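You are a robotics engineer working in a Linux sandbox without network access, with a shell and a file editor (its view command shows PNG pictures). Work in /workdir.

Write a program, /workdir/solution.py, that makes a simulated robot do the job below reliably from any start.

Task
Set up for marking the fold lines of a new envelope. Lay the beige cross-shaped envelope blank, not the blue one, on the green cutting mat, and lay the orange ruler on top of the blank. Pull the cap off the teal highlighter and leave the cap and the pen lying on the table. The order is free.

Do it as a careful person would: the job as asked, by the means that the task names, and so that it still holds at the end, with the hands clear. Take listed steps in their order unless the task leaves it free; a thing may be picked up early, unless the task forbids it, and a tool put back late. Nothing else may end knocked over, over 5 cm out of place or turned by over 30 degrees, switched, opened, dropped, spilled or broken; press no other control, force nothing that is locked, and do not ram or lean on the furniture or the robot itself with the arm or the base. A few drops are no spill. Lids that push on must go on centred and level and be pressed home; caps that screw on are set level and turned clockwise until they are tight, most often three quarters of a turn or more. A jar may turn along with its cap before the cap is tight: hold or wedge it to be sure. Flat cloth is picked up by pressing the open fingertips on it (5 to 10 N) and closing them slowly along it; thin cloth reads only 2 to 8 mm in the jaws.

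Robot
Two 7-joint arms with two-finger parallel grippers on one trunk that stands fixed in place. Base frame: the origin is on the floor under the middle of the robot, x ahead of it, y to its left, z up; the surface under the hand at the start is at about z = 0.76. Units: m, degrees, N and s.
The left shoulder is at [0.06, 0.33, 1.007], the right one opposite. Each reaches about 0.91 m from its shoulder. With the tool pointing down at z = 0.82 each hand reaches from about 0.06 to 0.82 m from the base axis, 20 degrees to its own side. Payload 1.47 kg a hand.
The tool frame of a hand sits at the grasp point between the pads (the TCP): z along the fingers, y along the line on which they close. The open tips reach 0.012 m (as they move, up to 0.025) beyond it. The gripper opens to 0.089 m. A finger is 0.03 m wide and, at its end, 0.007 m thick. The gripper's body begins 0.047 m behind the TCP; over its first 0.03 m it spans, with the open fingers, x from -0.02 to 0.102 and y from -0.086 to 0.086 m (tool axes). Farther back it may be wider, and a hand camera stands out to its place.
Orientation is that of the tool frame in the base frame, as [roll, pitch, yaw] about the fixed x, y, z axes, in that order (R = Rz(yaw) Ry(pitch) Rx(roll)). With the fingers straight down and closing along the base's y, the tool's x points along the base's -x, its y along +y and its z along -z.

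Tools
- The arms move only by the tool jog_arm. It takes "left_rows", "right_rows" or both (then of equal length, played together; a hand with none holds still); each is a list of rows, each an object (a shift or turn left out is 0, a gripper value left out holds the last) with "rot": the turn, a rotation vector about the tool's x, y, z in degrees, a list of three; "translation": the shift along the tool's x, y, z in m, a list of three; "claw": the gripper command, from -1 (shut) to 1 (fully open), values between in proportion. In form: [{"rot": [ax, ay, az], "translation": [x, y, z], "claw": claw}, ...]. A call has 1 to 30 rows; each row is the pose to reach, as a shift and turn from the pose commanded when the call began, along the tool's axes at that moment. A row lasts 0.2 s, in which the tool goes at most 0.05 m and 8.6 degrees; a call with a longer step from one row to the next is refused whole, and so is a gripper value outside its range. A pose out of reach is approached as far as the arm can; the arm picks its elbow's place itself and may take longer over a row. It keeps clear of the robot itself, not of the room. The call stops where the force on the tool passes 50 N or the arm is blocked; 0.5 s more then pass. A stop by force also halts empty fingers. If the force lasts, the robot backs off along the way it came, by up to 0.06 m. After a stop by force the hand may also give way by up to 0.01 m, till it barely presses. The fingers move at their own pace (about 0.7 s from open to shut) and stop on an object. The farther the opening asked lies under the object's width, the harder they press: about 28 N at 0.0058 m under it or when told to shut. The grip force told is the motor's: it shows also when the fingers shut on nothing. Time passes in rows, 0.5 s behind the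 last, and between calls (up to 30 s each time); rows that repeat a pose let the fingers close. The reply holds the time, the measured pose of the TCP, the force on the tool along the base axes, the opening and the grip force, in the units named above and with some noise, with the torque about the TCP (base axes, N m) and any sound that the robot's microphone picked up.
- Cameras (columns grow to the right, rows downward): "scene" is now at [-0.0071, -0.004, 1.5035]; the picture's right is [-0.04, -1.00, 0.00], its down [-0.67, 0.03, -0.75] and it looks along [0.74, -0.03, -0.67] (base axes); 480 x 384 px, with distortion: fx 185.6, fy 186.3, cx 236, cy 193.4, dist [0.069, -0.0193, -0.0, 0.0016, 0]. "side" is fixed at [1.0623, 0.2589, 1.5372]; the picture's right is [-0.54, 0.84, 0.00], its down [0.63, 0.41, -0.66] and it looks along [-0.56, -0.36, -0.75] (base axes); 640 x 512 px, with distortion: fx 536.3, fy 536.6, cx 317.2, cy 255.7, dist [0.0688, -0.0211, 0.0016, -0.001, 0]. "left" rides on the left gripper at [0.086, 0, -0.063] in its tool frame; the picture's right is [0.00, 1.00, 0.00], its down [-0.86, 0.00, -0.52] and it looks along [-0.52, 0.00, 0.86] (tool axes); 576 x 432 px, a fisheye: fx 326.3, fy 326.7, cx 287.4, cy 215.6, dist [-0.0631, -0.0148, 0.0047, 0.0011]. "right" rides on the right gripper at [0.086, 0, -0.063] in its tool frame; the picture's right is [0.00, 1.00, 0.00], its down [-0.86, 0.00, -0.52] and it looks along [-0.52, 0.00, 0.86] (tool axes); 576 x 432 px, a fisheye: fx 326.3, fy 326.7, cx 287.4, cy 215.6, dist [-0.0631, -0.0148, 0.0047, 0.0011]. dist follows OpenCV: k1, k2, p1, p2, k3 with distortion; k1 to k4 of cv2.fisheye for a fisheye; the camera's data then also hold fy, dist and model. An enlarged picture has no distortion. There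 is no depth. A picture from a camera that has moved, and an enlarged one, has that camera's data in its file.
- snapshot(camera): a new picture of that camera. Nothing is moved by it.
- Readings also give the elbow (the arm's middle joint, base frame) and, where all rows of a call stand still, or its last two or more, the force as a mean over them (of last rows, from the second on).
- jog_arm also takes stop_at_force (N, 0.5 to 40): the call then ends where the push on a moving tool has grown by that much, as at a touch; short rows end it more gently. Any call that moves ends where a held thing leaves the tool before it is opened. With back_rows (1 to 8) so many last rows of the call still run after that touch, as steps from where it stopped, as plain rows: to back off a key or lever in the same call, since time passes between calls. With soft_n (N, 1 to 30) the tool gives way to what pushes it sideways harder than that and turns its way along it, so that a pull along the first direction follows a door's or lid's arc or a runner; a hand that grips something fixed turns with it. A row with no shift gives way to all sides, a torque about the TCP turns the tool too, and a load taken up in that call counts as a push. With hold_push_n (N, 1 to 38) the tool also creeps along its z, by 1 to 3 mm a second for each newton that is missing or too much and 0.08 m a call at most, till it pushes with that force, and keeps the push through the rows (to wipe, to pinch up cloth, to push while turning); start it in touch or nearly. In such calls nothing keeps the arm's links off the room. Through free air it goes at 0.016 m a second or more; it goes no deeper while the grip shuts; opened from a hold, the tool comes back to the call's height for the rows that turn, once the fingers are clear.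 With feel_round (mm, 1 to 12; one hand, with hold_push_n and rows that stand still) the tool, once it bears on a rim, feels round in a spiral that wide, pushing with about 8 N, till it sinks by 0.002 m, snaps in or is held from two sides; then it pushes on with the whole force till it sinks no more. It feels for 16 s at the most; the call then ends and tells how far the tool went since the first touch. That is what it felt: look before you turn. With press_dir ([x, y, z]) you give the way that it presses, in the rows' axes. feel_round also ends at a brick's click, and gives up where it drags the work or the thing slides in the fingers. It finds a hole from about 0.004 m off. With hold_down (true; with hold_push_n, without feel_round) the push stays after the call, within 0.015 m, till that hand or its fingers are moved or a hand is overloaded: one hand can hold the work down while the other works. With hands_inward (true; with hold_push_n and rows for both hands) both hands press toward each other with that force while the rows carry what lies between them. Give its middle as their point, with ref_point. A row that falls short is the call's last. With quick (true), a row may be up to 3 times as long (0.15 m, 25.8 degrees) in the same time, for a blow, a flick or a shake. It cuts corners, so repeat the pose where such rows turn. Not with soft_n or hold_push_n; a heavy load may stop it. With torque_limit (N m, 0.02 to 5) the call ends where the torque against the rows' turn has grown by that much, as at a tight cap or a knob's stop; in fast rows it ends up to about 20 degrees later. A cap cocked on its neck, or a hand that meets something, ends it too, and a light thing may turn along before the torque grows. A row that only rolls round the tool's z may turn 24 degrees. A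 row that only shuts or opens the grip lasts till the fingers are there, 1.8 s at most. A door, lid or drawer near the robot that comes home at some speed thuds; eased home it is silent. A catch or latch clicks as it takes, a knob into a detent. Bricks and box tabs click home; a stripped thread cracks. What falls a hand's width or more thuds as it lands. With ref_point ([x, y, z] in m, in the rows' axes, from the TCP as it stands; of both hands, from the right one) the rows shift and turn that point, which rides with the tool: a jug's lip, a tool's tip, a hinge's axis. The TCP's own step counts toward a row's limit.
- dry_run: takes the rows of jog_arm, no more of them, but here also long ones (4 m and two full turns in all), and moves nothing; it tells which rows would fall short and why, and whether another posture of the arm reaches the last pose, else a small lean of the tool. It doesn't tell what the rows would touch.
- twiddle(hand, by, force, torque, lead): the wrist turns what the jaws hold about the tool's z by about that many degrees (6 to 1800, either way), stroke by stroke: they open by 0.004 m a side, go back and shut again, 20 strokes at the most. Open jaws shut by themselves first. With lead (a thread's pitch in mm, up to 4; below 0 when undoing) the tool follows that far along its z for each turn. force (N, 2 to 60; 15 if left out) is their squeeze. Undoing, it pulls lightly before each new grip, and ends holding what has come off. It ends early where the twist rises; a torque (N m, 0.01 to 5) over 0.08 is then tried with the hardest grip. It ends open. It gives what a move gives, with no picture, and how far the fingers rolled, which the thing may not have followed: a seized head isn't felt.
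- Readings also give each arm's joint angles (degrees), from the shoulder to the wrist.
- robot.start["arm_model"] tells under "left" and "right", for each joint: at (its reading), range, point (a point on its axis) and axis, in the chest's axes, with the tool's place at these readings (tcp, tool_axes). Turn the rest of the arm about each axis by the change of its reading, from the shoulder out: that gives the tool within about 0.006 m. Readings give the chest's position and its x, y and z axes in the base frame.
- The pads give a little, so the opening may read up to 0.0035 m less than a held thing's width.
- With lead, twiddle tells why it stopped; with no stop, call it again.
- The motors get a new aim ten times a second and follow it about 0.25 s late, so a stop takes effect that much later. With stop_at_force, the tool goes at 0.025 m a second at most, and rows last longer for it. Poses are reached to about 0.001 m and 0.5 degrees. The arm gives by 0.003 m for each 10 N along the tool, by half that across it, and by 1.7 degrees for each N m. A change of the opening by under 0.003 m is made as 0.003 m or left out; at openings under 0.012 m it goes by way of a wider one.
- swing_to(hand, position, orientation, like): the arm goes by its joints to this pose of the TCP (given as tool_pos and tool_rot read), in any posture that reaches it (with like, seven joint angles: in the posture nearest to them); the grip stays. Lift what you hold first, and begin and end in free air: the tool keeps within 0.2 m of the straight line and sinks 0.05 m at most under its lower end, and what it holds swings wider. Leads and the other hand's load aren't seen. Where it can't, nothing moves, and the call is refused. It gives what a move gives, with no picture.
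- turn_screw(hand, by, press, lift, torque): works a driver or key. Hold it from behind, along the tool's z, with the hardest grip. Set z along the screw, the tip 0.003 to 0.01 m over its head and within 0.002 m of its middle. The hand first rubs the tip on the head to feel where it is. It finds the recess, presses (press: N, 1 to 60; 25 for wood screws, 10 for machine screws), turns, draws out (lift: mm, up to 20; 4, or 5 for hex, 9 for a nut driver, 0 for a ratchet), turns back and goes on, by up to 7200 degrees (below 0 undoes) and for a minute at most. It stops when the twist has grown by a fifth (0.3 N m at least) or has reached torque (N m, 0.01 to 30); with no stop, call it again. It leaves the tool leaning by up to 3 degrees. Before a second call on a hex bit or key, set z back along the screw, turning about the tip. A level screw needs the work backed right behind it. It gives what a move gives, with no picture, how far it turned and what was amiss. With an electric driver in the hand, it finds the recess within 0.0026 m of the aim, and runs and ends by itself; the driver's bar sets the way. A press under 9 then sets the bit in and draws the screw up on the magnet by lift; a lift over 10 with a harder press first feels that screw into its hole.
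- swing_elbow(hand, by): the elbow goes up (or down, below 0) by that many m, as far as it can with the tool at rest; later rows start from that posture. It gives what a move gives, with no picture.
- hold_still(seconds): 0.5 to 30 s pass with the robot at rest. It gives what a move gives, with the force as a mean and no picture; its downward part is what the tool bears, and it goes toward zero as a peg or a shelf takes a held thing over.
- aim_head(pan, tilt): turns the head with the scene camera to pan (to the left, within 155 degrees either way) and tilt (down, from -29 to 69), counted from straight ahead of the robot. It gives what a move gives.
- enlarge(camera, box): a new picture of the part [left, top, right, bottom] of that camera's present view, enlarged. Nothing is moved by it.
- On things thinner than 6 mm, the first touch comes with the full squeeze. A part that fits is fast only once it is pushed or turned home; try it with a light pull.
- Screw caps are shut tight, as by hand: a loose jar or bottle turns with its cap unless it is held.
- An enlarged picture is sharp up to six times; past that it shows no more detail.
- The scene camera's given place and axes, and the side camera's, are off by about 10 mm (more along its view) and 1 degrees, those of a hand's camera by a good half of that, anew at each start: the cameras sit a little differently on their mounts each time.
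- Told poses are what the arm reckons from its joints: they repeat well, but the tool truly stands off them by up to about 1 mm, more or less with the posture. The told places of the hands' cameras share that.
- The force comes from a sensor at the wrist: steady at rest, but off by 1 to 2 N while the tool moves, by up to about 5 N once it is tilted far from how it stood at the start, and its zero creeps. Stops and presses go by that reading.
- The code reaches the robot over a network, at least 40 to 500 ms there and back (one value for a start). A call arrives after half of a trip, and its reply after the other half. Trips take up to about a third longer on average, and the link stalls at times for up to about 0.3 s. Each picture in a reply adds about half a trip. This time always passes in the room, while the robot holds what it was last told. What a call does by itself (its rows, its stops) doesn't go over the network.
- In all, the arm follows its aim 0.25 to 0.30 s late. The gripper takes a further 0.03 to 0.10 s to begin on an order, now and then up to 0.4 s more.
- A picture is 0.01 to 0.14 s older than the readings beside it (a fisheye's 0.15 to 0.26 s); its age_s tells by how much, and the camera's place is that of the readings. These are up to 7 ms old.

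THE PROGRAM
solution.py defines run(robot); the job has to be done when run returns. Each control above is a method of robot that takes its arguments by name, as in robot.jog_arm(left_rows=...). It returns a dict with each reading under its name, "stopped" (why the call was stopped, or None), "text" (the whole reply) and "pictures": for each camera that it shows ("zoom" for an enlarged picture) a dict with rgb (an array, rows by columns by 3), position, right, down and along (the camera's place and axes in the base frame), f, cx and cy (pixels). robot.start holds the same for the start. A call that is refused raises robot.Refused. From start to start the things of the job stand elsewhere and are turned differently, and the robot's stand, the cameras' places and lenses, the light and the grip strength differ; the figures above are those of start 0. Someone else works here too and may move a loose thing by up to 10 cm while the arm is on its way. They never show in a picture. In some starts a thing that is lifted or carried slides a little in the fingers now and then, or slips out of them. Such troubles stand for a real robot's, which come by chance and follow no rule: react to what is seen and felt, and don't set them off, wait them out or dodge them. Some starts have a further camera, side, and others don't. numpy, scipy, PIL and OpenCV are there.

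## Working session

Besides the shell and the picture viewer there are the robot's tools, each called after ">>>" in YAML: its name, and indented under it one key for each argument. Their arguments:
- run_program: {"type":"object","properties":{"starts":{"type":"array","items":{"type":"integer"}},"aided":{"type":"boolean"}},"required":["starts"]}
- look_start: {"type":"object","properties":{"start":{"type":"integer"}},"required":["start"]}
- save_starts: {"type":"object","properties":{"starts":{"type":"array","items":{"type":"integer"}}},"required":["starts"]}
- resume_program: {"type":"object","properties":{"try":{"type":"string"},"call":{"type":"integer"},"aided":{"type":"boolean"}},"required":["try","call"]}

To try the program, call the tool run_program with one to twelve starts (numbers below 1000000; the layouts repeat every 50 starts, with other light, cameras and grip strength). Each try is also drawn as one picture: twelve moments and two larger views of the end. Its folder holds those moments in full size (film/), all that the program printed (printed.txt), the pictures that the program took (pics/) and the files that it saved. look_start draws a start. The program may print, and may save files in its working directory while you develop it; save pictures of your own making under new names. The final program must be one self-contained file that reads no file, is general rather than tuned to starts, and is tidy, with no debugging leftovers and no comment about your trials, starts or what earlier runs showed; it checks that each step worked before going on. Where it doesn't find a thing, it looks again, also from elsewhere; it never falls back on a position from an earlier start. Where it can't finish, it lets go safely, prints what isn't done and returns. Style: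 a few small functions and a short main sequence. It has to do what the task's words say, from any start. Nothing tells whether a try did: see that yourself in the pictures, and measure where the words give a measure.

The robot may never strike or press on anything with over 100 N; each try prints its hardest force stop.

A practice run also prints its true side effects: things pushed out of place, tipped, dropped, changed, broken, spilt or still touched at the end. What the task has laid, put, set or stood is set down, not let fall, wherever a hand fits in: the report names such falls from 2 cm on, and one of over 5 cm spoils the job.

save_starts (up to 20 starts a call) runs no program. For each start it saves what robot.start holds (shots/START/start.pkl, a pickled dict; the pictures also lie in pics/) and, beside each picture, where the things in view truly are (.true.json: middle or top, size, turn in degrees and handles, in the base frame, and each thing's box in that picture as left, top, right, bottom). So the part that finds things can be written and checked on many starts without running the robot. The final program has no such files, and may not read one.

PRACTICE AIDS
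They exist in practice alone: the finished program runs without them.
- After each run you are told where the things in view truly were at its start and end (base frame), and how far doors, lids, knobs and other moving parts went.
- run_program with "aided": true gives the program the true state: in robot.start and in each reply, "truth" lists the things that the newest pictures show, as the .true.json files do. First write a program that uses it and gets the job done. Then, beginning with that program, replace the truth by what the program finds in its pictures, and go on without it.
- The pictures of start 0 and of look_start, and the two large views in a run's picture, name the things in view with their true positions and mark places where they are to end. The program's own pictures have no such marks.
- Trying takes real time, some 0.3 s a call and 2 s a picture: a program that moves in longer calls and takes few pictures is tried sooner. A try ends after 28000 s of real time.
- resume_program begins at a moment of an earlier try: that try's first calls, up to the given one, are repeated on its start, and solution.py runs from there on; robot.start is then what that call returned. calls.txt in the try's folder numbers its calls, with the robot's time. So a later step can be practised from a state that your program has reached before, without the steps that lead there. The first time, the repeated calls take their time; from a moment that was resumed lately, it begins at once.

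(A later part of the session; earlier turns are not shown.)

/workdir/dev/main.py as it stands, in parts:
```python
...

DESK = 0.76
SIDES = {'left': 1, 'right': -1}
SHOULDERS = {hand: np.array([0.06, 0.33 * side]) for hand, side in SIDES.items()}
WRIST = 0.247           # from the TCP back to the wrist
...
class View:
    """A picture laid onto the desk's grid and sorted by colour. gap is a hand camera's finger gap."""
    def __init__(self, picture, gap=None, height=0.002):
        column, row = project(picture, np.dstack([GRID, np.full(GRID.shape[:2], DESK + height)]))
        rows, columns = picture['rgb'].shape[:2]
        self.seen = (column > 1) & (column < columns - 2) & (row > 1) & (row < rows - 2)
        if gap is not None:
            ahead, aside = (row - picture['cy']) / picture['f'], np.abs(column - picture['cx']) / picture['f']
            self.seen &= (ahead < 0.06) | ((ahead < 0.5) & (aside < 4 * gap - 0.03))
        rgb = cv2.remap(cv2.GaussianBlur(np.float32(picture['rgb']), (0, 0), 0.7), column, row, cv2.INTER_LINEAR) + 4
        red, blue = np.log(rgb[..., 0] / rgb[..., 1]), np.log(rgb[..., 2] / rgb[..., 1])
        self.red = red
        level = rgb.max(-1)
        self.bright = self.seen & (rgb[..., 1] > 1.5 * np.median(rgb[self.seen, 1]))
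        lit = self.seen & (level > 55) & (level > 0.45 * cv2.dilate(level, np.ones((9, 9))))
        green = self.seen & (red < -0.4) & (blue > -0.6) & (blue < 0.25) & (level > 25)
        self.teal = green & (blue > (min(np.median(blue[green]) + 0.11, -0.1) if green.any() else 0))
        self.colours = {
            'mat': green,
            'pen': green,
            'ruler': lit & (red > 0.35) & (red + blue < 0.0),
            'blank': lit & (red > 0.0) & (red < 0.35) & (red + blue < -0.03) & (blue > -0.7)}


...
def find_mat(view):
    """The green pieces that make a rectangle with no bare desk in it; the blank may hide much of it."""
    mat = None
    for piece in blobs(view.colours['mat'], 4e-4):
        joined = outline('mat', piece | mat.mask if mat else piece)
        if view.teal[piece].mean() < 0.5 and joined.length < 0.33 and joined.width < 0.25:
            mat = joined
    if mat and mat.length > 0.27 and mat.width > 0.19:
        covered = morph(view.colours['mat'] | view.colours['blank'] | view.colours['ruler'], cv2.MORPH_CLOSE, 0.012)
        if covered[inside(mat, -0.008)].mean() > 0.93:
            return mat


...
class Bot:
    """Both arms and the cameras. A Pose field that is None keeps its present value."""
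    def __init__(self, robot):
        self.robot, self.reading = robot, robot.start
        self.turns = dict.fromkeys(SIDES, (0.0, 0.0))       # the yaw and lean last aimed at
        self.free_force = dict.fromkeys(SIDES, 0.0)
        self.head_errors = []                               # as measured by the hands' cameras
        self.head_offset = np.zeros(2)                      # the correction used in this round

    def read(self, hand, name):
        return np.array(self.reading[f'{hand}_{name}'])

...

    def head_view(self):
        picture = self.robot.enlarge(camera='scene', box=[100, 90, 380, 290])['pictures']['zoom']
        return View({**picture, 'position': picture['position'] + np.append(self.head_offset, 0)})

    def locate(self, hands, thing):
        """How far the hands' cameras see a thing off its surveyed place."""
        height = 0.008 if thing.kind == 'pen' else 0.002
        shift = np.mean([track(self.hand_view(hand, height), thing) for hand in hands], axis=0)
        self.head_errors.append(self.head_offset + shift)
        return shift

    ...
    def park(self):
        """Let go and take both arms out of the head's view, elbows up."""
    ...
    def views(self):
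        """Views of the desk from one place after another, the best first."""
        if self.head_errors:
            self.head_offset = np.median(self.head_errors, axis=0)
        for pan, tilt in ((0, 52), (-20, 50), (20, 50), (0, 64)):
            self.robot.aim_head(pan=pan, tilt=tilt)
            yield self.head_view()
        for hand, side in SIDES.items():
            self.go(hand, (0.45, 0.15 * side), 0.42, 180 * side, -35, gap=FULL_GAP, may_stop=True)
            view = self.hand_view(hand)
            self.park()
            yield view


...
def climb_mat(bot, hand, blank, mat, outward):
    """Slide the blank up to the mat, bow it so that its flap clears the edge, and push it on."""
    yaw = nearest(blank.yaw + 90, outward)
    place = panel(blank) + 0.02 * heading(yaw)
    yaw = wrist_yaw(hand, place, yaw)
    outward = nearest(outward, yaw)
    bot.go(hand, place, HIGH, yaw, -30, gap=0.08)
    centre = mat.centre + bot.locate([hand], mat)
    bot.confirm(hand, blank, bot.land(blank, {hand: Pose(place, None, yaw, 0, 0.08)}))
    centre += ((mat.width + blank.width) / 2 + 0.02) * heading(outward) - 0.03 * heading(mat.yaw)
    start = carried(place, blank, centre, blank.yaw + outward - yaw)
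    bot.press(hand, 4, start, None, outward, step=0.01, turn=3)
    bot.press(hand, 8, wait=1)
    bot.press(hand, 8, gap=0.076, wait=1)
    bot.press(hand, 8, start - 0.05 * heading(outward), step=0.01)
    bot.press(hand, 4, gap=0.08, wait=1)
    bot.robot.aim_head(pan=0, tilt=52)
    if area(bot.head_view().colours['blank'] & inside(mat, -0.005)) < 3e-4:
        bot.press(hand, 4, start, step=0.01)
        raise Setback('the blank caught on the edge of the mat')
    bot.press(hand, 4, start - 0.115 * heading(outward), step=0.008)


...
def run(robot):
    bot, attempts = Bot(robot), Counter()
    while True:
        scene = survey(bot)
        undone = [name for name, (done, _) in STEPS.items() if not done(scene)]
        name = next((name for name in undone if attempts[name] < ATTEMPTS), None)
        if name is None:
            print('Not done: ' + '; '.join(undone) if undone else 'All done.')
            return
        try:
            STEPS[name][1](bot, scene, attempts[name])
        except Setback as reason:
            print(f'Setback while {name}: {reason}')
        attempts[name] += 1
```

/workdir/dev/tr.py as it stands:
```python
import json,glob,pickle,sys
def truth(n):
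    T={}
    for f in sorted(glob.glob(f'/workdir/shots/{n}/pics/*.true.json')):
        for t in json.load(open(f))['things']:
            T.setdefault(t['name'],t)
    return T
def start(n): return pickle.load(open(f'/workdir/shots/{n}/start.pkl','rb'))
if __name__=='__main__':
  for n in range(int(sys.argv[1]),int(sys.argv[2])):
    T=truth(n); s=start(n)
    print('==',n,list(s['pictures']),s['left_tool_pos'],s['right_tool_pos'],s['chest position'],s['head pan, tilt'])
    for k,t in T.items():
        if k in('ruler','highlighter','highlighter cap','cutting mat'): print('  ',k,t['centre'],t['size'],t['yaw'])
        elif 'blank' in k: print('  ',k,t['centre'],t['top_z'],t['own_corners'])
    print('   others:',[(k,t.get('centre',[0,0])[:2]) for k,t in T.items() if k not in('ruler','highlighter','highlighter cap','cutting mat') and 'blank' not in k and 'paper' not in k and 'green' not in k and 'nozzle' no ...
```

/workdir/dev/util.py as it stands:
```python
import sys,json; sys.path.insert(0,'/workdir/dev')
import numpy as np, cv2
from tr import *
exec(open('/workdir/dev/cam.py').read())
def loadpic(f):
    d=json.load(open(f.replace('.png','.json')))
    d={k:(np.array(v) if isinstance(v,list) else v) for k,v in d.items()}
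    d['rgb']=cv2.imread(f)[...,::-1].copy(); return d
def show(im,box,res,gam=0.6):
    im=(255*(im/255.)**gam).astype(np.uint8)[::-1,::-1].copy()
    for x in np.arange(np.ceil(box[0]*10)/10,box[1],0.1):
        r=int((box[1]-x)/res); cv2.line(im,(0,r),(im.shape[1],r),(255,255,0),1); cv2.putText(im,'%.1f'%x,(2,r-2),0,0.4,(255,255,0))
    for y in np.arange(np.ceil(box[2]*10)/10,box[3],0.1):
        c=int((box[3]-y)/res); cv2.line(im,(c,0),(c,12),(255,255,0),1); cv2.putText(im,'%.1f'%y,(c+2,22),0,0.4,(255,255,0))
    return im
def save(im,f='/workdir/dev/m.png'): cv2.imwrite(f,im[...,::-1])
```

```bash
cd /workdir && python dev/t10.py 2>&1 | tail -20; cp dev/main.py dev/main_v7.py
```

```text
219 [308, 224, 324, 233, 328, 122, 3, 0, -3, -4, 302, 220, 317, 228, 320, 118, -1, 2, -1, 1]
227 [278, 210, 294, 213, 292, 118, -21, -1, 6, 8, 296, 224, 312, 226, 311, 124, -6, -1, 3, -5]
228 [322, 235, 338, 239, 330, 129, 13, 2, 4, -14, 300, 219, 315, 223, 308, 121, 0, 7, 6, 2]
234 [290, 218, 308, 225, 307, 116, -12, 2, 2, 2, 296, 222, 315, 229, 314, 118, -7, 1, 1, -2]
matL matW blL blW ruL penL ruEx ruEy penEx penEy
[298.9 220.4 314.7 225.  314.4 119.2  -1.7   1.6   2.5  -1.1]
[7.  4.2 7.  4.9 7.1 3.3 6.7 2.8 2.8 3.7]
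[278.  210.  293.9 212.5 292.2 112.  -21.   -4.7  -2.8 -14.1]
[322.5 234.8 337.6 238.9 330.  128.6  13.   10.9  10.    7.5]
matL matW blL blW ruL penL ruEx ruEy penEx penEy
[299.4 220.7 315.  225.2 314.9 118.9  -1.2   1.5   2.5  -1.3]
[1.6 1.1 1.7 2.5 3.7 2.1 3.8 3.  2.7 1.6]
[296.  218.  310.6 218.1 308.  114.  -11.6  -3.9  -2.3  -5.4]
[302.  224.1 319.  228.9 328.6 124.1   5.    8.8   9.    1.6]
{'name': 'green mat', 'top': [0.5, 0.0, 0.762], 'size': [0.28, 0.2], 'yaw': 0.0} {'name': 'cutting mat', 'centre': [0.5, 0.0, 0.761], 'size': [0.3, 0.222, 0.002], 'yaw': 0.0, 'tilt': 0, 'foot_top_z': [0.76, 0.762], 'box': [68, 19, 309, 287]} {'name': 'highlighter', 'centre': [0.47, -0.23, 0.768], 'size': [0.016, 0.028, 0.1], 'yaw': -89.0, 'tilt': 90, 'foot_top_z': [0.76, 0.776], 'box': [10, 152, 47, 178]}
{(0.28, 0.2)}
```

```bash
cd /workdir && python - <<'E'
p='dev/main.py'; s=open(p).read()
def rep(a,b):
    global s
    assert s.count(a)==1,(a,s.count(a)); s=s.replace(a,b)
rep("DESK = 0.76\n","DESK = 0.76\nMAT_AREA = 0.30 * 0.22  # an A4 cutting mat\n")
rep("joined.length < 0.33 and joined.width < 0.25","joined.length < 0.35 and joined.width < 0.265")
rep("mat.length > 0.27 and mat.width > 0.19","mat.length > 0.255 and mat.width > 0.18")
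rep("self.head_offset = np.zeros(2)                      #","self.head_offset = np.zeros(3)                      #")
rep('''    def head_view(self):
        picture = self.robot.enlarge(camera='scene', box=[100, 90, 380, 290])['pictures']['zoom']
        return View({**picture, 'position': picture['position'] + np.append(self.head_offset, 0)})
''','''    def head_view(self, pan=0, tilt=52):
        self.robot.aim_head(pan=pan, tilt=tilt)
        picture = self.robot.enlarge(camera='scene', box=[100, 90, 380, 290])['pictures']['zoom']
        return View({**picture, 'position': picture['position'] + self.head_offset})

    def gauge_head(self):
        """Correct the head camera's distance from the desk by the size at which it sees the mat."""
        self.park()
        view = self.head_view()
        mat = find_mat(view)
        if mat:
            sight = np.append(mat.centre, DESK) - view.origin
            self.head_offset = sight * (1 - np.sqrt(MAT_AREA / (mat.length * mat.width)))
''')
rep('''        rows, columns = picture['rgb'].shape[:2]
''','''        rows, columns = picture['rgb'].shape[:2]
        self.origin = picture['position']
''')
rep("self.head_errors.append(self.head_offset + shift)","self.head_errors.append(self.head_offset + np.append(shift, 0))")
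rep('''            self.robot.aim_head(pan=pan, tilt=tilt)
            yield self.head_view()
''','''            yield self.head_view(pan, tilt)
''')
rep('''    bot.robot.aim_head(pan=0, tilt=52)
''','')
rep('''    bot, attempts = Bot(robot), Counter()
''','''    bot, attempts = Bot(robot), Counter()
    bot.gauge_head()
''')
open(p,'w').write(s)
E
diff dev/main_v7.py dev/main.py; cp dev/main.py solution.py; python -c "import solution"; cat dev/t1.py | head -30; ls dev/t*.py | xargs head -3
```

```text
14a15
> MAT_AREA = 0.30 * 0.22  # an A4 cutting mat
115a117
>         self.origin = picture['position']
170c172
<         if view.teal[piece].mean() < 0.5 and joined.length < 0.33 and joined.width < 0.25:
---
>         if view.teal[piece].mean() < 0.5 and joined.length < 0.35 and joined.width < 0.265:
172c174
<     if mat and mat.length > 0.27 and mat.width > 0.19:
---
>     if mat and mat.length > 0.255 and mat.width > 0.18:
252c254
<         self.head_offset = np.zeros(2)                      # the correction used in this round
---
>         self.head_offset = np.zeros(3)                      # the correction used in this round
332c334,335
<     def head_view(self):
---
>     def head_view(self, pan=0, tilt=52):
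>         self.robot.aim_head(pan=pan, tilt=tilt)
334c337,346
<         return View({**picture, 'position': picture['position'] + np.append(self.head_offset, 0)})
---
>         return View({**picture, 'position': picture['position'] + self.head_offset})
> 
>     def gauge_head(self):
>         """Correct the head camera's distance from the desk by the size at which it sees the mat."""
>         self.park()
>         view = self.head_view()
>         mat = find_mat(view)
>         if mat:
>             sight = np.append(mat.centre, DESK) - view.origin
>             self.head_offset = sight * (1 - np.sqrt(MAT_AREA / (mat.length * mat.width)))
340c352
<         self.head_errors.append(self.head_offset + shift)
---
>         self.head_errors.append(self.head_offset + np.append(shift, 0))
385,386c397
<             self.robot.aim_head(pan=pan, tilt=tilt)
<             yield self.head_view()
---
>             yield self.head_view(pan, tilt)
444d454
<     bot.robot.aim_head(pan=0, tilt=52)
615a626
>     bot.gauge_head()
import sys; sys.path.insert(0,'/workdir/dev')
from vis import *
mm = lambda v: np.round(np.array(v) * 1000).astype(int).tolist()
def t(run,z,kind,items):
    P=f'runs/{run}/pics/'; v=View(loadpic(P+z+'_zoom.png'))
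    th={'mat':find_mat,'blank':find_blank,'ruler':find_ruler,'pen':lambda v:find_pen(v)[0]}[kind](v)
    print(run,kind,mm([*th.centre,th.length,th.width]),round(th.yaw,1),end=': ')
    for f,gap in items:
        try: print(mm(track(View(loadpic(P+f+'.png'),gap),th)),end=' ')
        except Setback as e: print('lost',end=' ')
    print()
t('015_start24','006','mat',[('009_left',.08)])
t('015_start24','006','blank',[('013_left',.08),('017_left',.08)])
t('015_start24','033','blank',[('037_left',.044),('041_left',.044)])
t('015_start24','162','blank',[('194_right',.027)])
t('015_start24','162','ruler',[('165_right',.054),('169_right',.054)])
t('015_start24','202','pen',[('205_left',.062),('206_right',.062)])
import os
for r in ('015_start8','015_start0'):
    fs=sorted(f[:-4] for f in os.listdir(f'runs/{r}/pics') if f.endswith('png')); i=[k for k,f in enumerate(fs) if 'right' in f][1]
    t(r,fs[i-1][:3],'ruler',[(fs[i],.06),(fs[i+1],.06)])
    z=[f for f in fs if 'zoom' in f][2]; i=fs.index(z); t(r,z[:3],'blank',[(fs[i+1],.044),(fs[i+2],.044)])
==> dev/t1.py <==
import sys; sys.path.insert(0,'/workdir/dev')
from vis import *
mm = lambda v: np.round(np.array(v) * 1000).astype(int).tolist()

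==> dev/t10.py <==
import sys,glob; sys.path.insert(0,'/workdir/dev')
from vis import *
from t6 import layout

==> dev/t2.py <==
import sys; sys.path.insert(0,'/workdir/dev')
from vis import *
import os

==> dev/t3.py <==
import sys; sys.path.insert(0,'/workdir/dev')
from vis import *
F=[];R=[]

==> dev/t4.py <==
import sys,glob; sys.path.insert(0,'/workdir/dev')
from vis import *
f=sorted(glob.glob('/workdir/runs/016_start8/pics/*zoom.png'))

==> dev/t5.py <==
import sys,glob; sys.path.insert(0,'/workdir/dev')
from vis import *
for d in sys.argv[1:]:

==> dev/t6.py <==
import sys,glob,importlib; sys.path.insert(0,'/workdir/dev')
from vis import *
f=sorted(glob.glob('/workdir/runs/016_start8/pics/*zoom.png'))

==> dev/t7.py <==
import sys; sys.path.insert(0,'/workdir/dev')
from vis import *
p=loadpic(sys.argv[1]); v=View(p)

==> dev/t8.py <==
import sys,os; sys.path.insert(0,'/workdir/dev')
from vis import *
seen=set(); ims=[]

==> dev/t9.py <==
import sys,glob; sys.path.insert(0,'/workdir/dev')
from vis import *
for d in sys.argv[1:]:

==> dev/tr.py <==
import json,glob,pickle,sys
def truth(n):
    T={}
```

```bash
cd /workdir && cat dev/vis.py && cat > dev/t11.py <<'E'
import sys,glob; sys.path.insert(0,'/workdir/dev')
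from vis import *
import main_v7 as old
from multiprocessing import Pool
def f(p):
    v=View(loadpic(p)); a,b=old.find_mat(v),find_mat(v)
    d=lambda m: None if not m else np.round(np.array([*m.centre,m.length,m.width])*1000).astype(int).tolist()
    return p,d(a),d(b)
fs=sorted(glob.glob('runs/0[34]*_start*/pics/*zoom.png'))
with Pool(4) as P: R=P.map(f,fs)
print(len(R),sum(r[1] is None for r in R),sum(r[2] is None for r in R))
for r in R:
    if r[1]!=r[2]: print(r)
E
timeout 550 python dev/t11.py
```

```text
import sys,glob,time; sys.path.insert(0,'/workdir/dev')
from util import loadpic, save
from tr import *
from main import *
def paint(pic,v,things=(),clutter=None):
    c,r=project(pic,np.dstack([GRID,np.full(GRID.shape[:2],DESK)]))
    im=cv2.remap(pic['rgb'],c,r,cv2.INTER_LINEAR); im=(255*(im/255.)**.7*.6).astype(np.uint8)
    if clutter is not None: im[clutter]=(200,0,200)
    for k,col in (('mat',(0,160,0)),('ruler',(255,120,0)),('blank',(200,200,120))): im[v.colours[k]]=col
    for t in things:
        if t: im[morph(t.mask,cv2.MORPH_GRADIENT,.006)]={'mat':(255,255,255),'blank':(0,0,255),'ruler':(255,0,0),'pen':(0,255,255)}[t.kind]
    return np.ascontiguousarray(im[::-1,::-1])
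def tile(ims,cols,scale):
    ims=[cv2.resize(i,None,fx=scale,fy=scale,interpolation=cv2.INTER_AREA) for i in ims]
    while len(ims)%cols: ims.append(ims[0]*0)
    save(np.vstack([np.hstack(ims[i:i+cols]) for i in range(0,len(ims),cols)]))
if __name__=='__main__':
    ims=[]
    for n in range(int(sys.argv[2]),int(sys.argv[3])):
        pic=start(n)['pictures'].get(sys.argv[1])
        v=View(pic,0.0887 if sys.argv[1]!='scene' else None)
        th=[find_mat(v),find_blank(v),find_ruler(v)]+(find_pen(v) or [])
        im=paint(pic,v,th); cv2.putText(im,str(n),(5,40),0,1.4,(255,255,255),3); ims.append(im)
    tile(ims,5,.42)
456 28 28
```

>>> run_program:
  starts: [224,227,228,217,232,221]

```text
start 224: the program ran to its end; ended at 175 s after 103 calls; force stops 0; side effects: none; picture: runs/048_start224/film.png
truly, at the start (base frame, m): envelope blank middle [0.454, 0.267, 0.761], its own corners [[0.325, 0.338, 0.76], [0.307, 0.254, 0.76], [0.592, 0.2, 0.765], [0.607, 0.272, 0.765]], 100% lying open; green mat top [0.45, 0.001, 0.762], turned 0.0 degrees; ruler middle [0.755, -0.266, 0.761], turned -180.0 degrees; highlighter middle [0.42, -0.23, 0.768], turned -89.0 degrees; cutting mat middle [0.45, 0.0, 0.761], turned 0.0 degrees; glue nozzle middle [0.733, -0.34, 0.935], turned to 0.0 degrees (shut 0.0, open 180.0); finished envelope middle [0.617, -0.441, 0.761], its own corners [[0.505, -0.406, 0.76], [0.511, -0.492, 0.76], [0.594, -0.48, 0.761], [0.589, -0.406, 0.761]], 52% lying open; highlighter cap middle [0.419, -0.183, 0.769], turned 91.0 degrees; long thin paper wedge middle [0.697, 0.169, 0.76], its own corners [[0.653, 0.192, 0.76], [0.649, 0.179, 0.76], [0.744, 0.151, 0.76], [0.743, 0.155, 0.76]], 100% lying open; glue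 bottle middle [0.733, -0.34, 0.842], turned -90.0 degrees; long wide paper wedge middle [0.71, 0.176, 0.76], its own corners [[0.666, 0.208, 0.761], [0.653, 0.194, 0.76], [0.76, 0.151, 0.761], [0.666, 0.208, 0.761]], 100% lying open; right table drawer middle [0.437, -0.37, 0.664], slid to 0.0 (shut 0.0, open 0.31); paper scrap middle [0.731, 0.172, 0.76], its own corners [[0.725, 0.176, 0.76], [0.725, 0.176, 0.76], [0.733, 0.167, 0.76], [0.733, 0.178, 0.76]], 100% lying open; paper scrap middle [0.729, 0.192, 0.76], its own corners [[0.722, 0.196, 0.76], [0.714, 0.187, 0.76], [0.74, 0.193, 0.76], [0.74, 0.193, 0.76]], 100% lying open; paper strip middle [0.731, 0.184, 0.76], its own corners [[0.703, 0.184, 0.76], [0.703, 0.184, 0.76], [0.754, 0.184, 0.76], [0.738, 0.191, 0.76]], 100% lying open; paper strip middle [0.736, 0.216, 0.76], its own corners [[0.716, 0.233, 0.76], [0.743, 0.192, 0.76], [0.758, 0.201, 0.76], [0.727, 0.239, 0.76]], 100% lying open
truly, at the end (base frame, m): envelope blank middle [0.444, 0.0, 0.763], its own corners [[0.302, 0.041, 0.763], [0.302, -0.045, 0.763], [0.593, -0.036, 0.763], [0.592, 0.038, 0.763]], 100% lying open; green mat top [0.45, 0.001, 0.762], turned 0.0 degrees; ruler middle [0.457, 0.003, 0.764], turned -179.0 degrees; highlighter middle [0.425, -0.31, 0.768], turned -89.0 degrees; finished envelope middle [0.617, -0.441, 0.761], its own corners [[0.505, -0.406, 0.76], [0.511, -0.492, 0.76], [0.594, -0.48, 0.761], [0.589, -0.406, 0.761]], 52% lying open; right table drawer middle [0.437, -0.37, 0.664], slid to 0.0 (shut 0.0, open 0.31); left table drawer middle [0.437, 0.37, 0.664], slid to 0.0 (shut 0.0, open 0.31); invitation card middle [0.62, -0.59, 0.76], its own corners [[0.573, -0.536, 0.76], [0.563, -0.633, 0.76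], [0.666, -0.644, 0.76], [0.677, -0.547, 0.76]], 100% lying open; letter middle [0.66, 0.5, 0.76], its own corners [[0.551, 0.543, 0.76], [0.56, 0.438, 0.76], [0.769, 0.457, 0.76], [0.76, 0.561, 0.76]], 100% lying open; highlighter cap middle [0.425, -0.184, 0.769], turned 91.0 degrees; glue nozzle middle [0.733, -0.34, 0.935], turned to 0.0 degrees (shut 0.0, open 180.0); blank paper label middle [0.63, -0.7, 0.76], its own corners [[0.597, -0.712, 0.76], [0.656, -0.723, 0.76], [0.662, -0.688, 0.76], [0.603, -0.678, 0.76]], 100% lying open; glue bottle middle [0.733, -0.34, 0.842], turned -90.0 degrees
truly, parts that move: glue nozzle turns from 0 (shut) to 180 (open) degrees: 0 at the start, 0 to 0 on the way, 0 at the end; right table drawer slides from 0 (shut) to 310 (open) mm: 0 at the start, 0 to 0 on the way, 0 at the end; left table drawer slides from 0 (shut) to 310 (open) mm: 0 at the start, 0 to 0 on the way, 0 at the end
All done.

start 227: the program ran to its end; ended at 193 s after 96 calls; force stops 0; side effects: none; picture: runs/048_start227/film.png
truly, at the start (base frame, m): envelope blank middle [0.504, 0.267, 0.761], its own corners [[0.375, 0.338, 0.76], [0.357, 0.254, 0.76], [0.642, 0.2, 0.765], [0.657, 0.272, 0.765]], 100% lying open; green mat top [0.5, 0.001, 0.762], turned 0.0 degrees; ruler middle [0.765, -0.005, 0.761], turned -47.0 degrees; highlighter middle [0.47, -0.23, 0.768], turned -89.0 degrees; highlighter cap middle [0.469, -0.183, 0.769], turned 91.0 degrees; cutting mat middle [0.5, 0.0, 0.761], turned 0.0 degrees; long thin paper wedge middle [0.747, 0.169, 0.76], its own corners [[0.703, 0.192, 0.76], [0.699, 0.179, 0.76], [0.794, 0.151, 0.76], [0.793, 0.155, 0.76]], 100% lying open; long wide paper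 wedge middle [0.76, 0.176, 0.76], its own corners [[0.716, 0.208, 0.761], [0.703, 0.194, 0.76], [0.81, 0.151, 0.761], [0.716, 0.208, 0.761]], 100% lying open; glue nozzle middle [0.783, -0.34, 0.935], turned to 0.0 degrees (shut 0.0, open 180.0); left table drawer middle [0.487, 0.37, 0.664], slid to 0.0 (shut 0.0, open 0.31); paper scrap middle [0.779, 0.192, 0.76], its own corners [[0.772, 0.196, 0.76], [0.764, 0.187, 0.76], [0.79, 0.193, 0.76], [0.79, 0.193, 0.76]], 100% lying open; paper strip middle [0.781, 0.184, 0.76], its own corners [[0.753, 0.184, 0.76], [0.753, 0.184, 0.76], [0.804, 0.184, 0.76], [0.788, 0.191, 0.76]], 100% lying open; paper strip middle [0.786, 0.216, 0.76], its own corners [[0.766, 0.233, 0.76], [0.793, 0.192, 0.76], [0.808, 0.201, 0.76], [0.777, 0.239, 0.76]], 100% lying open; right table drawer middle [0.487, -0.37, 0.664], slid to 0.0 (shut 0.0, open 0.31); paper scrap middle [0.808, 0.172, 0.76], its own corners [[0.797, 0.174, 0.76], [0.803, 0.166, 0.76], [0.803, 0.166, 0.76], [0.816, 0.174, 0.76]], 100% lying open
truly, at the end (base frame, m): envelope blank middle [0.496, -0.002, 0.763], its own corners [[0.352, 0.035, 0.763], [0.356, -0.051, 0.763], [0.646, -0.033, 0.763], [0.643, 0.04, 0.763]], 100% lying open; green mat top [0.5, 0.001, 0.762], turned 0.0 degrees; ruler middle [0.5, -0.005, 0.764], turned 2.0 degrees; highlighter middle [0.472, -0.31, 0.768], turned -90.0 degrees; left table drawer middle [0.487, 0.37, 0.664], slid to 0.0 (shut 0.0, open 0.31); right table drawer middle [0.487, -0.37, 0.664], slid to 0.0 (shut 0.0, open 0.31); finished envelope middle [0.667, -0.441, 0.761], its own corners [[0.555, -0.406, 0.76], [0.561, -0.492, 0.76], [0.644, -0.48, 0.761], [0.639, -0.406, 0.761]], 52% lying open; highlighter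 cap middle [0.471, -0.184, 0.769], turned 91.0 degrees; invitation card middle [0.67, -0.59, 0.76], its own corners [[0.623, -0.536, 0.76], [0.613, -0.633, 0.76], [0.716, -0.644, 0.76], [0.727, -0.547, 0.76]], 100% lying open; letter middle [0.71, 0.5, 0.76], its own corners [[0.601, 0.543, 0.76], [0.61, 0.438, 0.76], [0.819, 0.457, 0.76], [0.81, 0.561, 0.76]], 100% lying open
truly, parts that move: glue nozzle turns from 0 (shut) to 180 (open) degrees: 0 at the start, 0 to 0 on the way, 0 at the end; left table drawer slides from 0 (shut) to 310 (open) mm: 0 at the start, 0 to 0 on the way, 0 at the end; right table drawer slides from 0 (shut) to 310 (open) mm: 0 at the start, 0 to 0 on the way, 0 at the end
Setback while laying the blank on the mat: the blank has moved
All done.

start 228: the program ran to its end; ended at 154 s after 98 calls; force stops 0; side effects: none; picture: runs/048_start228/film.png
truly, at the start (base frame, m): envelope blank middle [0.454, 0.267, 0.761], its own corners [[0.325, 0.338, 0.76], [0.307, 0.254, 0.76], [0.592, 0.2, 0.765], [0.607, 0.272, 0.765]], 100% lying open; green mat top [0.45, 0.001, 0.762], turned 0.0 degrees; ruler middle [0.636, -0.066, 0.761], turned -91.0 degrees; highlighter middle [0.42, -0.23, 0.768], turned -89.0 degrees; highlighter cap middle [0.419, -0.183, 0.769], turned 91.0 degrees; glue nozzle middle [0.733, -0.34, 0.935], turned to 0.0 degrees (shut 0.0, open 180.0); cutting mat middle [0.45, 0.0, 0.761], turned 0.0 degrees; finished envelope middle [0.617, -0.441, 0.761], its own corners [[0.505, -0.406, 0.76], [0.511, -0.492, 0.76], [0.594, -0.48, 0.761], [0.589, -0.406, 0.761]], 52% lying open; right table drawer middle [0.437, -0.37, 0.664], slid to 0.0 (shut 0.0, open 0.31); glue bottle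 middle [0.733, -0.34, 0.842], turned -90.0 degrees; long thin paper wedge middle [0.697, 0.169, 0.76], its own corners [[0.653, 0.192, 0.76], [0.649, 0.179, 0.76], [0.744, 0.151, 0.76], [0.743, 0.155, 0.76]], 100% lying open; long wide paper wedge middle [0.71, 0.176, 0.76], its own corners [[0.666, 0.208, 0.761], [0.653, 0.194, 0.76], [0.76, 0.151, 0.761], [0.666, 0.208, 0.761]], 100% lying open; paper scrap middle [0.729, 0.192, 0.76], its own corners [[0.722, 0.196, 0.76], [0.714, 0.187, 0.76], [0.74, 0.193, 0.76], [0.74, 0.193, 0.76]], 100% lying open; paper scrap middle [0.731, 0.172, 0.76], its own corners [[0.725, 0.176, 0.76], [0.725, 0.176, 0.76], [0.733, 0.167, 0.76], [0.733, 0.178, 0.76]], 100% lying open; paper strip middle [0.731, 0.184, 0.76], its own corners [[0.703, 0.184, 0.76], [0.703, 0.184, 0.76], [0.754, 0.184, 0.76], [0.738, 0.191, 0.76]], 100% lying open; paper strip middle [0.736, 0.216, 0.76], its own corners [[0.716, 0.233, 0.76], [0.743, 0.192, 0.76], [0.758, 0.201, 0.76], [0.727, 0.239, 0.76]], 100% lying open
truly, at the end (base frame, m): envelope blank middle [0.465, 0.0, 0.763], its own corners [[0.322, 0.04, 0.763], [0.323, -0.046, 0.763], [0.614, -0.035, 0.763], [0.613, 0.039, 0.763]], 100% lying open; green mat top [0.465, 0.0, 0.762], turned 2.0 degrees; ruler middle [0.452, -0.006, 0.764], turned -179.0 degrees; highlighter middle [0.425, -0.309, 0.768], turned -89.0 degrees; finished envelope middle [0.617, -0.441, 0.761], its own corners [[0.505, -0.406, 0.76], [0.511, -0.492, 0.76], [0.594, -0.48, 0.761], [0.589, -0.406, 0.761]], 52% lying open; left table drawer middle [0.437, 0.37, 0.664], slid to 0.0 (shut 0.0, open 0.31); right table drawer middle [0.437, -0.37, 0.664], slid to 0.0 (shut 0.0, open 0.31); invitation card middle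 [0.62, -0.59, 0.76], its own corners [[0.573, -0.536, 0.76], [0.563, -0.633, 0.76], [0.666, -0.644, 0.76], [0.677, -0.547, 0.76]], 100% lying open; letter middle [0.66, 0.5, 0.76], its own corners [[0.551, 0.543, 0.76], [0.56, 0.438, 0.76], [0.769, 0.457, 0.76], [0.76, 0.561, 0.76]], 100% lying open; highlighter cap middle [0.421, -0.184, 0.769], turned 92.0 degrees; glue nozzle middle [0.733, -0.34, 0.935], turned to 0.0 degrees (shut 0.0, open 180.0); blank paper label middle [0.63, -0.7, 0.76], its own corners [[0.597, -0.712, 0.76], [0.656, -0.723, 0.76], [0.662, -0.688, 0.76], [0.603, -0.678, 0.76]], 100% lying open; glue bottle middle [0.733, -0.34, 0.842], turned -90.0 degrees
truly, parts that move: glue nozzle turns from 0 (shut) to 180 (open) degrees: 0 at the start, 0 to 0 on the way, 0 at the end; right table drawer slides from 0 (shut) to 310 (open) mm: 0 at the start, 0 to 0 on the way, 0 at the end; left table drawer slides from 0 (shut) to 310 (open) mm: 0 at the start, 0 to 0 on the way, 0 at the end
Setback while laying the ruler on the blank: the ruler slipped out
All done.

start 217: the program ran to its end; ended at 818 s after 527 calls; force stops 0; side effects: none; picture: runs/048_start217/film.png
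truly, at the start (base frame, m): envelope blank middle [0.454, 0.317, 0.761], its own corners [[0.325, 0.388, 0.76], [0.307, 0.304, 0.76], [0.592, 0.25, 0.765], [0.607, 0.322, 0.765]], 100% lying open; green mat top [0.45, 0.051, 0.762], turned 0.0 degrees; ruler middle [0.664, -0.016, 0.761], turned -105.0 degrees; highlighter middle [0.42, -0.18, 0.768], turned -89.0 degrees; highlighter cap middle [0.419, -0.133, 0.769], turned 91.0 degrees; cutting mat middle [0.45, 0.05, 0.761], turned 0.0 degrees; glue nozzle middle [0.733, -0.29, 0.935], turned to 0.0 degrees (shut 0.0, open 180.0); glue bottle middle [0.733, -0.29, 0.842], turned -90.0 degrees; finished envelope middle [0.617, -0.391, 0.761], its own corners [[0.505, -0.356, 0.76], [0.511, -0.442, 0.76], [0.594, -0.43, 0.761], [0.589, -0.356, 0.761]], 52% lying open; right table drawer middle [0.437, -0.32, 0.664], slid to 0.0 (shut 0.0, open 0.31); long thin paper wedge middle [0.697, 0.219, 0.76], its own corners [[0.653, 0.242, 0.76], [0.649, 0.229, 0.76], [0.744, 0.201, 0.76], [0.743, 0.205, 0.76]], 100% lying open; long wide paper wedge middle [0.71, 0.226, 0.76], its own corners [[0.666, 0.258, 0.761], [0.653, 0.244, 0.76], [0.76, 0.201, 0.761], [0.666, 0.258, 0.761]], 100% lying open; paper scrap middle [0.731, 0.222, 0.76], its own corners [[0.725, 0.226, 0.76], [0.725, 0.226, 0.76], [0.733, 0.217, 0.76], [0.733, 0.228, 0.76]], 100% lying open; paper scrap middle [0.729, 0.242, 0.76], its own corners [[0.722, 0.246, 0.76], [0.714, 0.237, 0.76], [0.74, 0.243, 0.76], [0.74, 0.243, 0.76]], 100% lying open; paper strip middle [0.731, 0.234, 0.76], its own corners [[0.703, 0.234, 0.76], [0.703, 0.234, 0.76], [0.754, 0.234, 0.76], [0.738, 0.241, 0.76]], 100% lying open; paper strip middle [0.736, 0.266, 0.76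], its own corners [[0.716, 0.283, 0.76], [0.743, 0.242, 0.76], [0.758, 0.251, 0.76], [0.727, 0.289, 0.76]], 100% lying open
truly, at the end (base frame, m): envelope blank middle [0.471, 0.053, 0.764], its own corners [[0.343, 0.125, 0.763], [0.324, 0.041, 0.763], [0.605, -0.009, 0.763], [0.613, 0.064, 0.763]], 100% lying open; green mat top [0.451, 0.05, 0.762], turned 0.0 degrees; ruler middle [0.582, 0.082, 0.764], turned -88.0 degrees; highlighter middle [0.42, -0.261, 0.768], turned -90.0 degrees; left table drawer middle [0.437, 0.42, 0.664], slid to 0.0 (shut 0.0, open 0.31); invitation card middle [0.62, -0.54, 0.76], its own corners [[0.573, -0.486, 0.76], [0.563, -0.583, 0.76], [0.666, -0.594, 0.76], [0.677, -0.497, 0.76]], 100% lying open; finished envelope middle [0.617, -0.391, 0.761], its own corners [[0.505, -0.356, 0.76], [0.511, -0.442, 0.76], [0.594, -0.43, 0.761], [0.589, -0.356, 0.761]], 52% lying open; right table drawer middle [0.437, -0.32, 0.664], slid to 0.0 (shut 0.0, open 0.31); letter middle [0.66, 0.55, 0.76], its own corners [[0.551, 0.593, 0.76], [0.56, 0.488, 0.76], [0.769, 0.507, 0.76], [0.76, 0.611, 0.76]], 100% lying open; blank paper label middle [0.63, -0.65, 0.76], its own corners [[0.597, -0.662, 0.76], [0.656, -0.673, 0.76], [0.662, -0.638, 0.76], [0.603, -0.628, 0.76]], 100% lying open; glue nozzle middle [0.733, -0.29, 0.935], turned to 0.0 degrees (shut 0.0, open 180.0); highlighter cap middle [0.421, -0.133, 0.769], turned 90.0 degrees
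truly, parts that move: glue nozzle turns from 0 (shut) to 180 (open) degrees: 0 at the start, 0 to 0 on the way, 0 at the end; right table drawer slides from 0 (shut) to 310 (open) mm: 0 at the start, 0 to 0 on the way, 0 at the end; left table drawer slides from 0 (shut) to 310 (open) mm: 0 at the start, 0 to 0 on the way, 0 at the end
Setback while laying the ruler on the blank: stopped in row 9 (right hand): the held thing left the tool; the commanded pose is now the measured one
Setback while laying the ruler on the blank: stopped in row 6 (right hand): the held thing left the tool; the commanded pose is now the measured one
Setback while laying the ruler on the blank: the fingers found no hold on the ruler
Setback while laying the ruler on the blank: the fingers found no hold on the ruler
Setback while laying the ruler on the blank: the fingers found no hold on the ruler
Setback while laying the ruler on the blank: the fingers found no hold on the ruler
Setback while laying the ruler on the blank: the fingers found no hold on the ruler
Setback while laying the ruler on the blank: the fingers found no hold on the ruler
Not done: laying the blank on the mat; laying the ruler on the blank

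start 232: the program ran to its end; ended at 137 s after 83 calls; force stops 0; side effects: none; picture: runs/048_start232/film.png
truly, at the start (base frame, m): envelope blank middle [0.454, 0.367, 0.761], its own corners [[0.324, 0.438, 0.76], [0.307, 0.354, 0.76], [0.592, 0.3, 0.765], [0.607, 0.372, 0.765]], 100% lying open; green mat top [0.45, 0.101, 0.762], turned 0.0 degrees; ruler middle [0.702, 0.0, 0.761], turned 124.0 degrees; highlighter middle [0.42, -0.13, 0.768], turned -89.0 degrees; cutting mat middle [0.45, 0.1, 0.761], turned 0.0 degrees; long thin paper wedge middle [0.697, 0.269, 0.76], its own corners [[0.653, 0.292, 0.76], [0.649, 0.279, 0.76], [0.744, 0.251, 0.76], [0.743, 0.255, 0.76]], 100% lying open; long wide paper wedge middle [0.71, 0.276, 0.76], its own corners [[0.666, 0.308, 0.761], [0.653, 0.294, 0.76], [0.76, 0.251, 0.761], [0.666, 0.308, 0.761]], 100% lying open; highlighter cap middle [0.419, -0.083, 0.769], turned 91.0 degrees; paper scrap middle [0.729, 0.292, 0.76], its own corners [[0.722, 0.296, 0.76], [0.714, 0.287, 0.76], [0.74, 0.293, 0.76], [0.74, 0.294, 0.76]], 100% lying open; paper strip middle [0.731, 0.284, 0.76], its own corners [[0.703, 0.284, 0.76], [0.703, 0.284, 0.76], [0.754, 0.284, 0.76], [0.738, 0.291, 0.76]], 100% lying open; paper strip middle [0.736, 0.316, 0.76], its own corners [[0.716, 0.333, 0.76], [0.743, 0.292, 0.76], [0.758, 0.301, 0.76], [0.727, 0.339, 0.76]], 100% lying open; paper scrap middle [0.758, 0.272, 0.76], its own corners [[0.747, 0.274, 0.76], [0.753, 0.267, 0.76], [0.753, 0.267, 0.76], [0.766, 0.274, 0.76]], 100% lying open; short paper wedge middle [0.772, 0.285, 0.76], its own corners [[0.754, 0.298, 0.76], [0.742, 0.287, 0.761], [0.796, 0.277, 0.761], [0.754, 0.298, 0.76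]], 100% lying open; paper strip middle [0.779, 0.255, 0.76], its own corners [[0.762, 0.261, 0.76], [0.76, 0.251, 0.76], [0.796, 0.252, 0.76], [0.796, 0.257, 0.76]], 100% lying open; glue nozzle middle [0.733, -0.24, 0.935], turned to 0.0 degrees (shut 0.0, open 180.0); chrysanthemum spray middle [0.716, 0.376, 0.782], turned -90.0 degrees
truly, at the end (base frame, m): envelope blank middle [0.445, 0.1, 0.763], its own corners [[0.303, 0.143, 0.763], [0.303, 0.057, 0.763], [0.594, 0.064, 0.763], [0.594, 0.137, 0.763]], 100% lying open; green mat top [0.45, 0.101, 0.762], turned 0.0 degrees; ruler middle [0.451, 0.101, 0.764], turned -179.0 degrees; highlighter middle [0.421, -0.209, 0.768], turned -90.0 degrees; left table drawer middle [0.437, 0.47, 0.664], slid to 0.0 (shut 0.0, open 0.31); invitation card middle [0.62, -0.49, 0.76], its own corners [[0.573, -0.436, 0.76], [0.563, -0.533, 0.76], [0.667, -0.544, 0.76], [0.677, -0.447, 0.76]], 100% lying open; finished envelope middle [0.618, -0.341, 0.761], its own corners [[0.505, -0.306, 0.76], [0.511, -0.392, 0.76], [0.595, -0.38, 0.761], [0.589, -0.306, 0.761]], 52% lying open; blank paper label middle [0.63, -0.6, 0.76], its own corners [[0.597, -0.612, 0.76], [0.657, -0.622, 0.76], [0.663, -0.588, 0.76], [0.603, -0.578, 0.76]], 100% lying open; letter middle [0.66, 0.6, 0.76], its own corners [[0.551, 0.643, 0.76], [0.56, 0.539, 0.76], [0.769, 0.557, 0.76], [0.76, 0.661, 0.76]], 100% lying open; right table drawer middle [0.437, -0.27, 0.664], slid to 0.0 (shut 0.0, open 0.31); glue nozzle middle [0.733, -0.24, 0.935], turned to 0.0 degrees (shut 0.0, open 180.0)
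truly, parts that move: glue nozzle turns from 0 (shut) to 180 (open) degrees: 0 at the start, 0 to 0 on the way, 0 at the end; left table drawer slides from 0 (shut) to 310 (open) mm: 0 at the start, 0 to 0 on the way, 0 at the end; right table drawer slides from 0 (shut) to 310 (open) mm: 0 at the start, 0 to 0 on the way, 0 at the end
All done.

start 221: the program ran to its end; ended at 178 s after 105 calls; force stops 0; side effects: none; picture: runs/048_start221/film.png
truly, at the start (base frame, m): envelope blank middle [0.454, 0.267, 0.761], its own corners [[0.325, 0.338, 0.76], [0.307, 0.254, 0.76], [0.592, 0.2, 0.765], [0.607, 0.272, 0.765]], 100% lying open; green mat top [0.45, 0.001, 0.762], turned 0.0 degrees; ruler middle [0.776, -0.203, 0.761], turned 13.0 degrees; highlighter middle [0.42, -0.23, 0.768], turned -89.0 degrees; cutting mat middle [0.45, 0.0, 0.761], turned 0.0 degrees; highlighter cap middle [0.419, -0.183, 0.769], turned 91.0 degrees; glue nozzle middle [0.733, -0.34, 0.935], turned to 0.0 degrees (shut 0.0, open 180.0); finished envelope middle [0.617, -0.441, 0.761], its own corners [[0.505, -0.406, 0.76], [0.511, -0.492, 0.76], [0.594, -0.48, 0.761], [0.589, -0.406, 0.761]], 52% lying open; glue bottle middle [0.733, -0.34, 0.842], turned -90.0 degrees; right table drawer middle [0.437, -0.37, 0.664], slid to 0.0 (shut 0.0, open 0.31); long thin paper wedge middle [0.697, 0.169, 0.76], its own corners [[0.653, 0.192, 0.76], [0.649, 0.179, 0.76], [0.744, 0.151, 0.76], [0.743, 0.155, 0.76]], 100% lying open; long wide paper wedge middle [0.71, 0.176, 0.76], its own corners [[0.666, 0.208, 0.761], [0.653, 0.194, 0.76], [0.76, 0.151, 0.761], [0.666, 0.208, 0.761]], 100% lying open; paper strip middle [0.731, 0.184, 0.76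], its own corners [[0.703, 0.184, 0.76], [0.703, 0.184, 0.76], [0.754, 0.184, 0.76], [0.738, 0.191, 0.76]], 100% lying open; paper strip middle [0.736, 0.216, 0.76], its own corners [[0.716, 0.233, 0.76], [0.743, 0.192, 0.76], [0.758, 0.201, 0.76], [0.727, 0.239, 0.76]], 100% lying open; invitation card middle [0.62, -0.59, 0.76], its own corners [[0.573, -0.536, 0.76], [0.563, -0.633, 0.76], [0.666, -0.644, 0.76], [0.677, -0.547, 0.76]], 100% lying open; short paper wedge middle [0.772, 0.185, 0.76], its own corners [[0.754, 0.198, 0.76], [0.742, 0.187, 0.761], [0.796, 0.177, 0.761], [0.754, 0.198, 0.76]], 100% lying open
truly, at the end (base frame, m): envelope blank middle [0.444, -0.003, 0.763], its own corners [[0.303, 0.041, 0.763], [0.302, -0.045, 0.763], [0.593, -0.04, 0.763], [0.593, 0.034, 0.763]], 100% lying open; green mat top [0.45, 0.001, 0.762], turned 0.0 degrees; ruler middle [0.444, -0.006, 0.764], turned 0.0 degrees; highlighter middle [0.414, -0.309, 0.768], turned -92.0 degrees; finished envelope middle [0.617, -0.441, 0.761], its own corners [[0.505, -0.406, 0.76], [0.511, -0.492, 0.76], [0.594, -0.48, 0.761], [0.589, -0.406, 0.761]], 52% lying open; left table drawer middle [0.437, 0.37, 0.664], slid to 0.0 (shut 0.0, open 0.31); right table drawer middle [0.437, -0.37, 0.664], slid to 0.0 (shut 0.0, open 0.31); invitation card middle [0.62, -0.59, 0.76], its own corners [[0.573, -0.536, 0.76], [0.563, -0.633, 0.76], [0.666, -0.644, 0.76], [0.677, -0.547, 0.76]], 100% lying open; letter middle [0.66, 0.5, 0.76], its own corners [[0.551, 0.543, 0.76], [0.56, 0.438, 0.76], [0.769, 0.457, 0.76], [0.76, 0.561, 0.76]], 100% lying open; highlighter cap middle [0.415, -0.183, 0.769], turned 89.0 degrees; glue nozzle middle [0.733, -0.34, 0.935], turned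 to 0.0 degrees (shut 0.0, open 180.0); blank paper label middle [0.63, -0.7, 0.76], its own corners [[0.597, -0.712, 0.76], [0.656, -0.723, 0.76], [0.662, -0.688, 0.76], [0.603, -0.678, 0.76]], 100% lying open; glue bottle middle [0.733, -0.34, 0.842], turned -90.0 degrees
truly, parts that move: glue nozzle turns from 0 (shut) to 180 (open) degrees: 0 at the start, 0 to 0 on the way, 0 at the end; right table drawer slides from 0 (shut) to 310 (open) mm: 0 at the start, 0 to 0 on the way, 0 at the end; left table drawer slides from 0 (shut) to 310 (open) mm: 0 at the start, 0 to 0 on the way, 0 at the end; ink pad lid turns from 0 (shut) to 125 (open) degrees: -0 at the start, -0 to -0 on the way, -0 at the end
Setback while laying the ruler on the blank: stopped in row 6 (right hand): the held thing left the tool; the commanded pose is now the measured one
All done.
```

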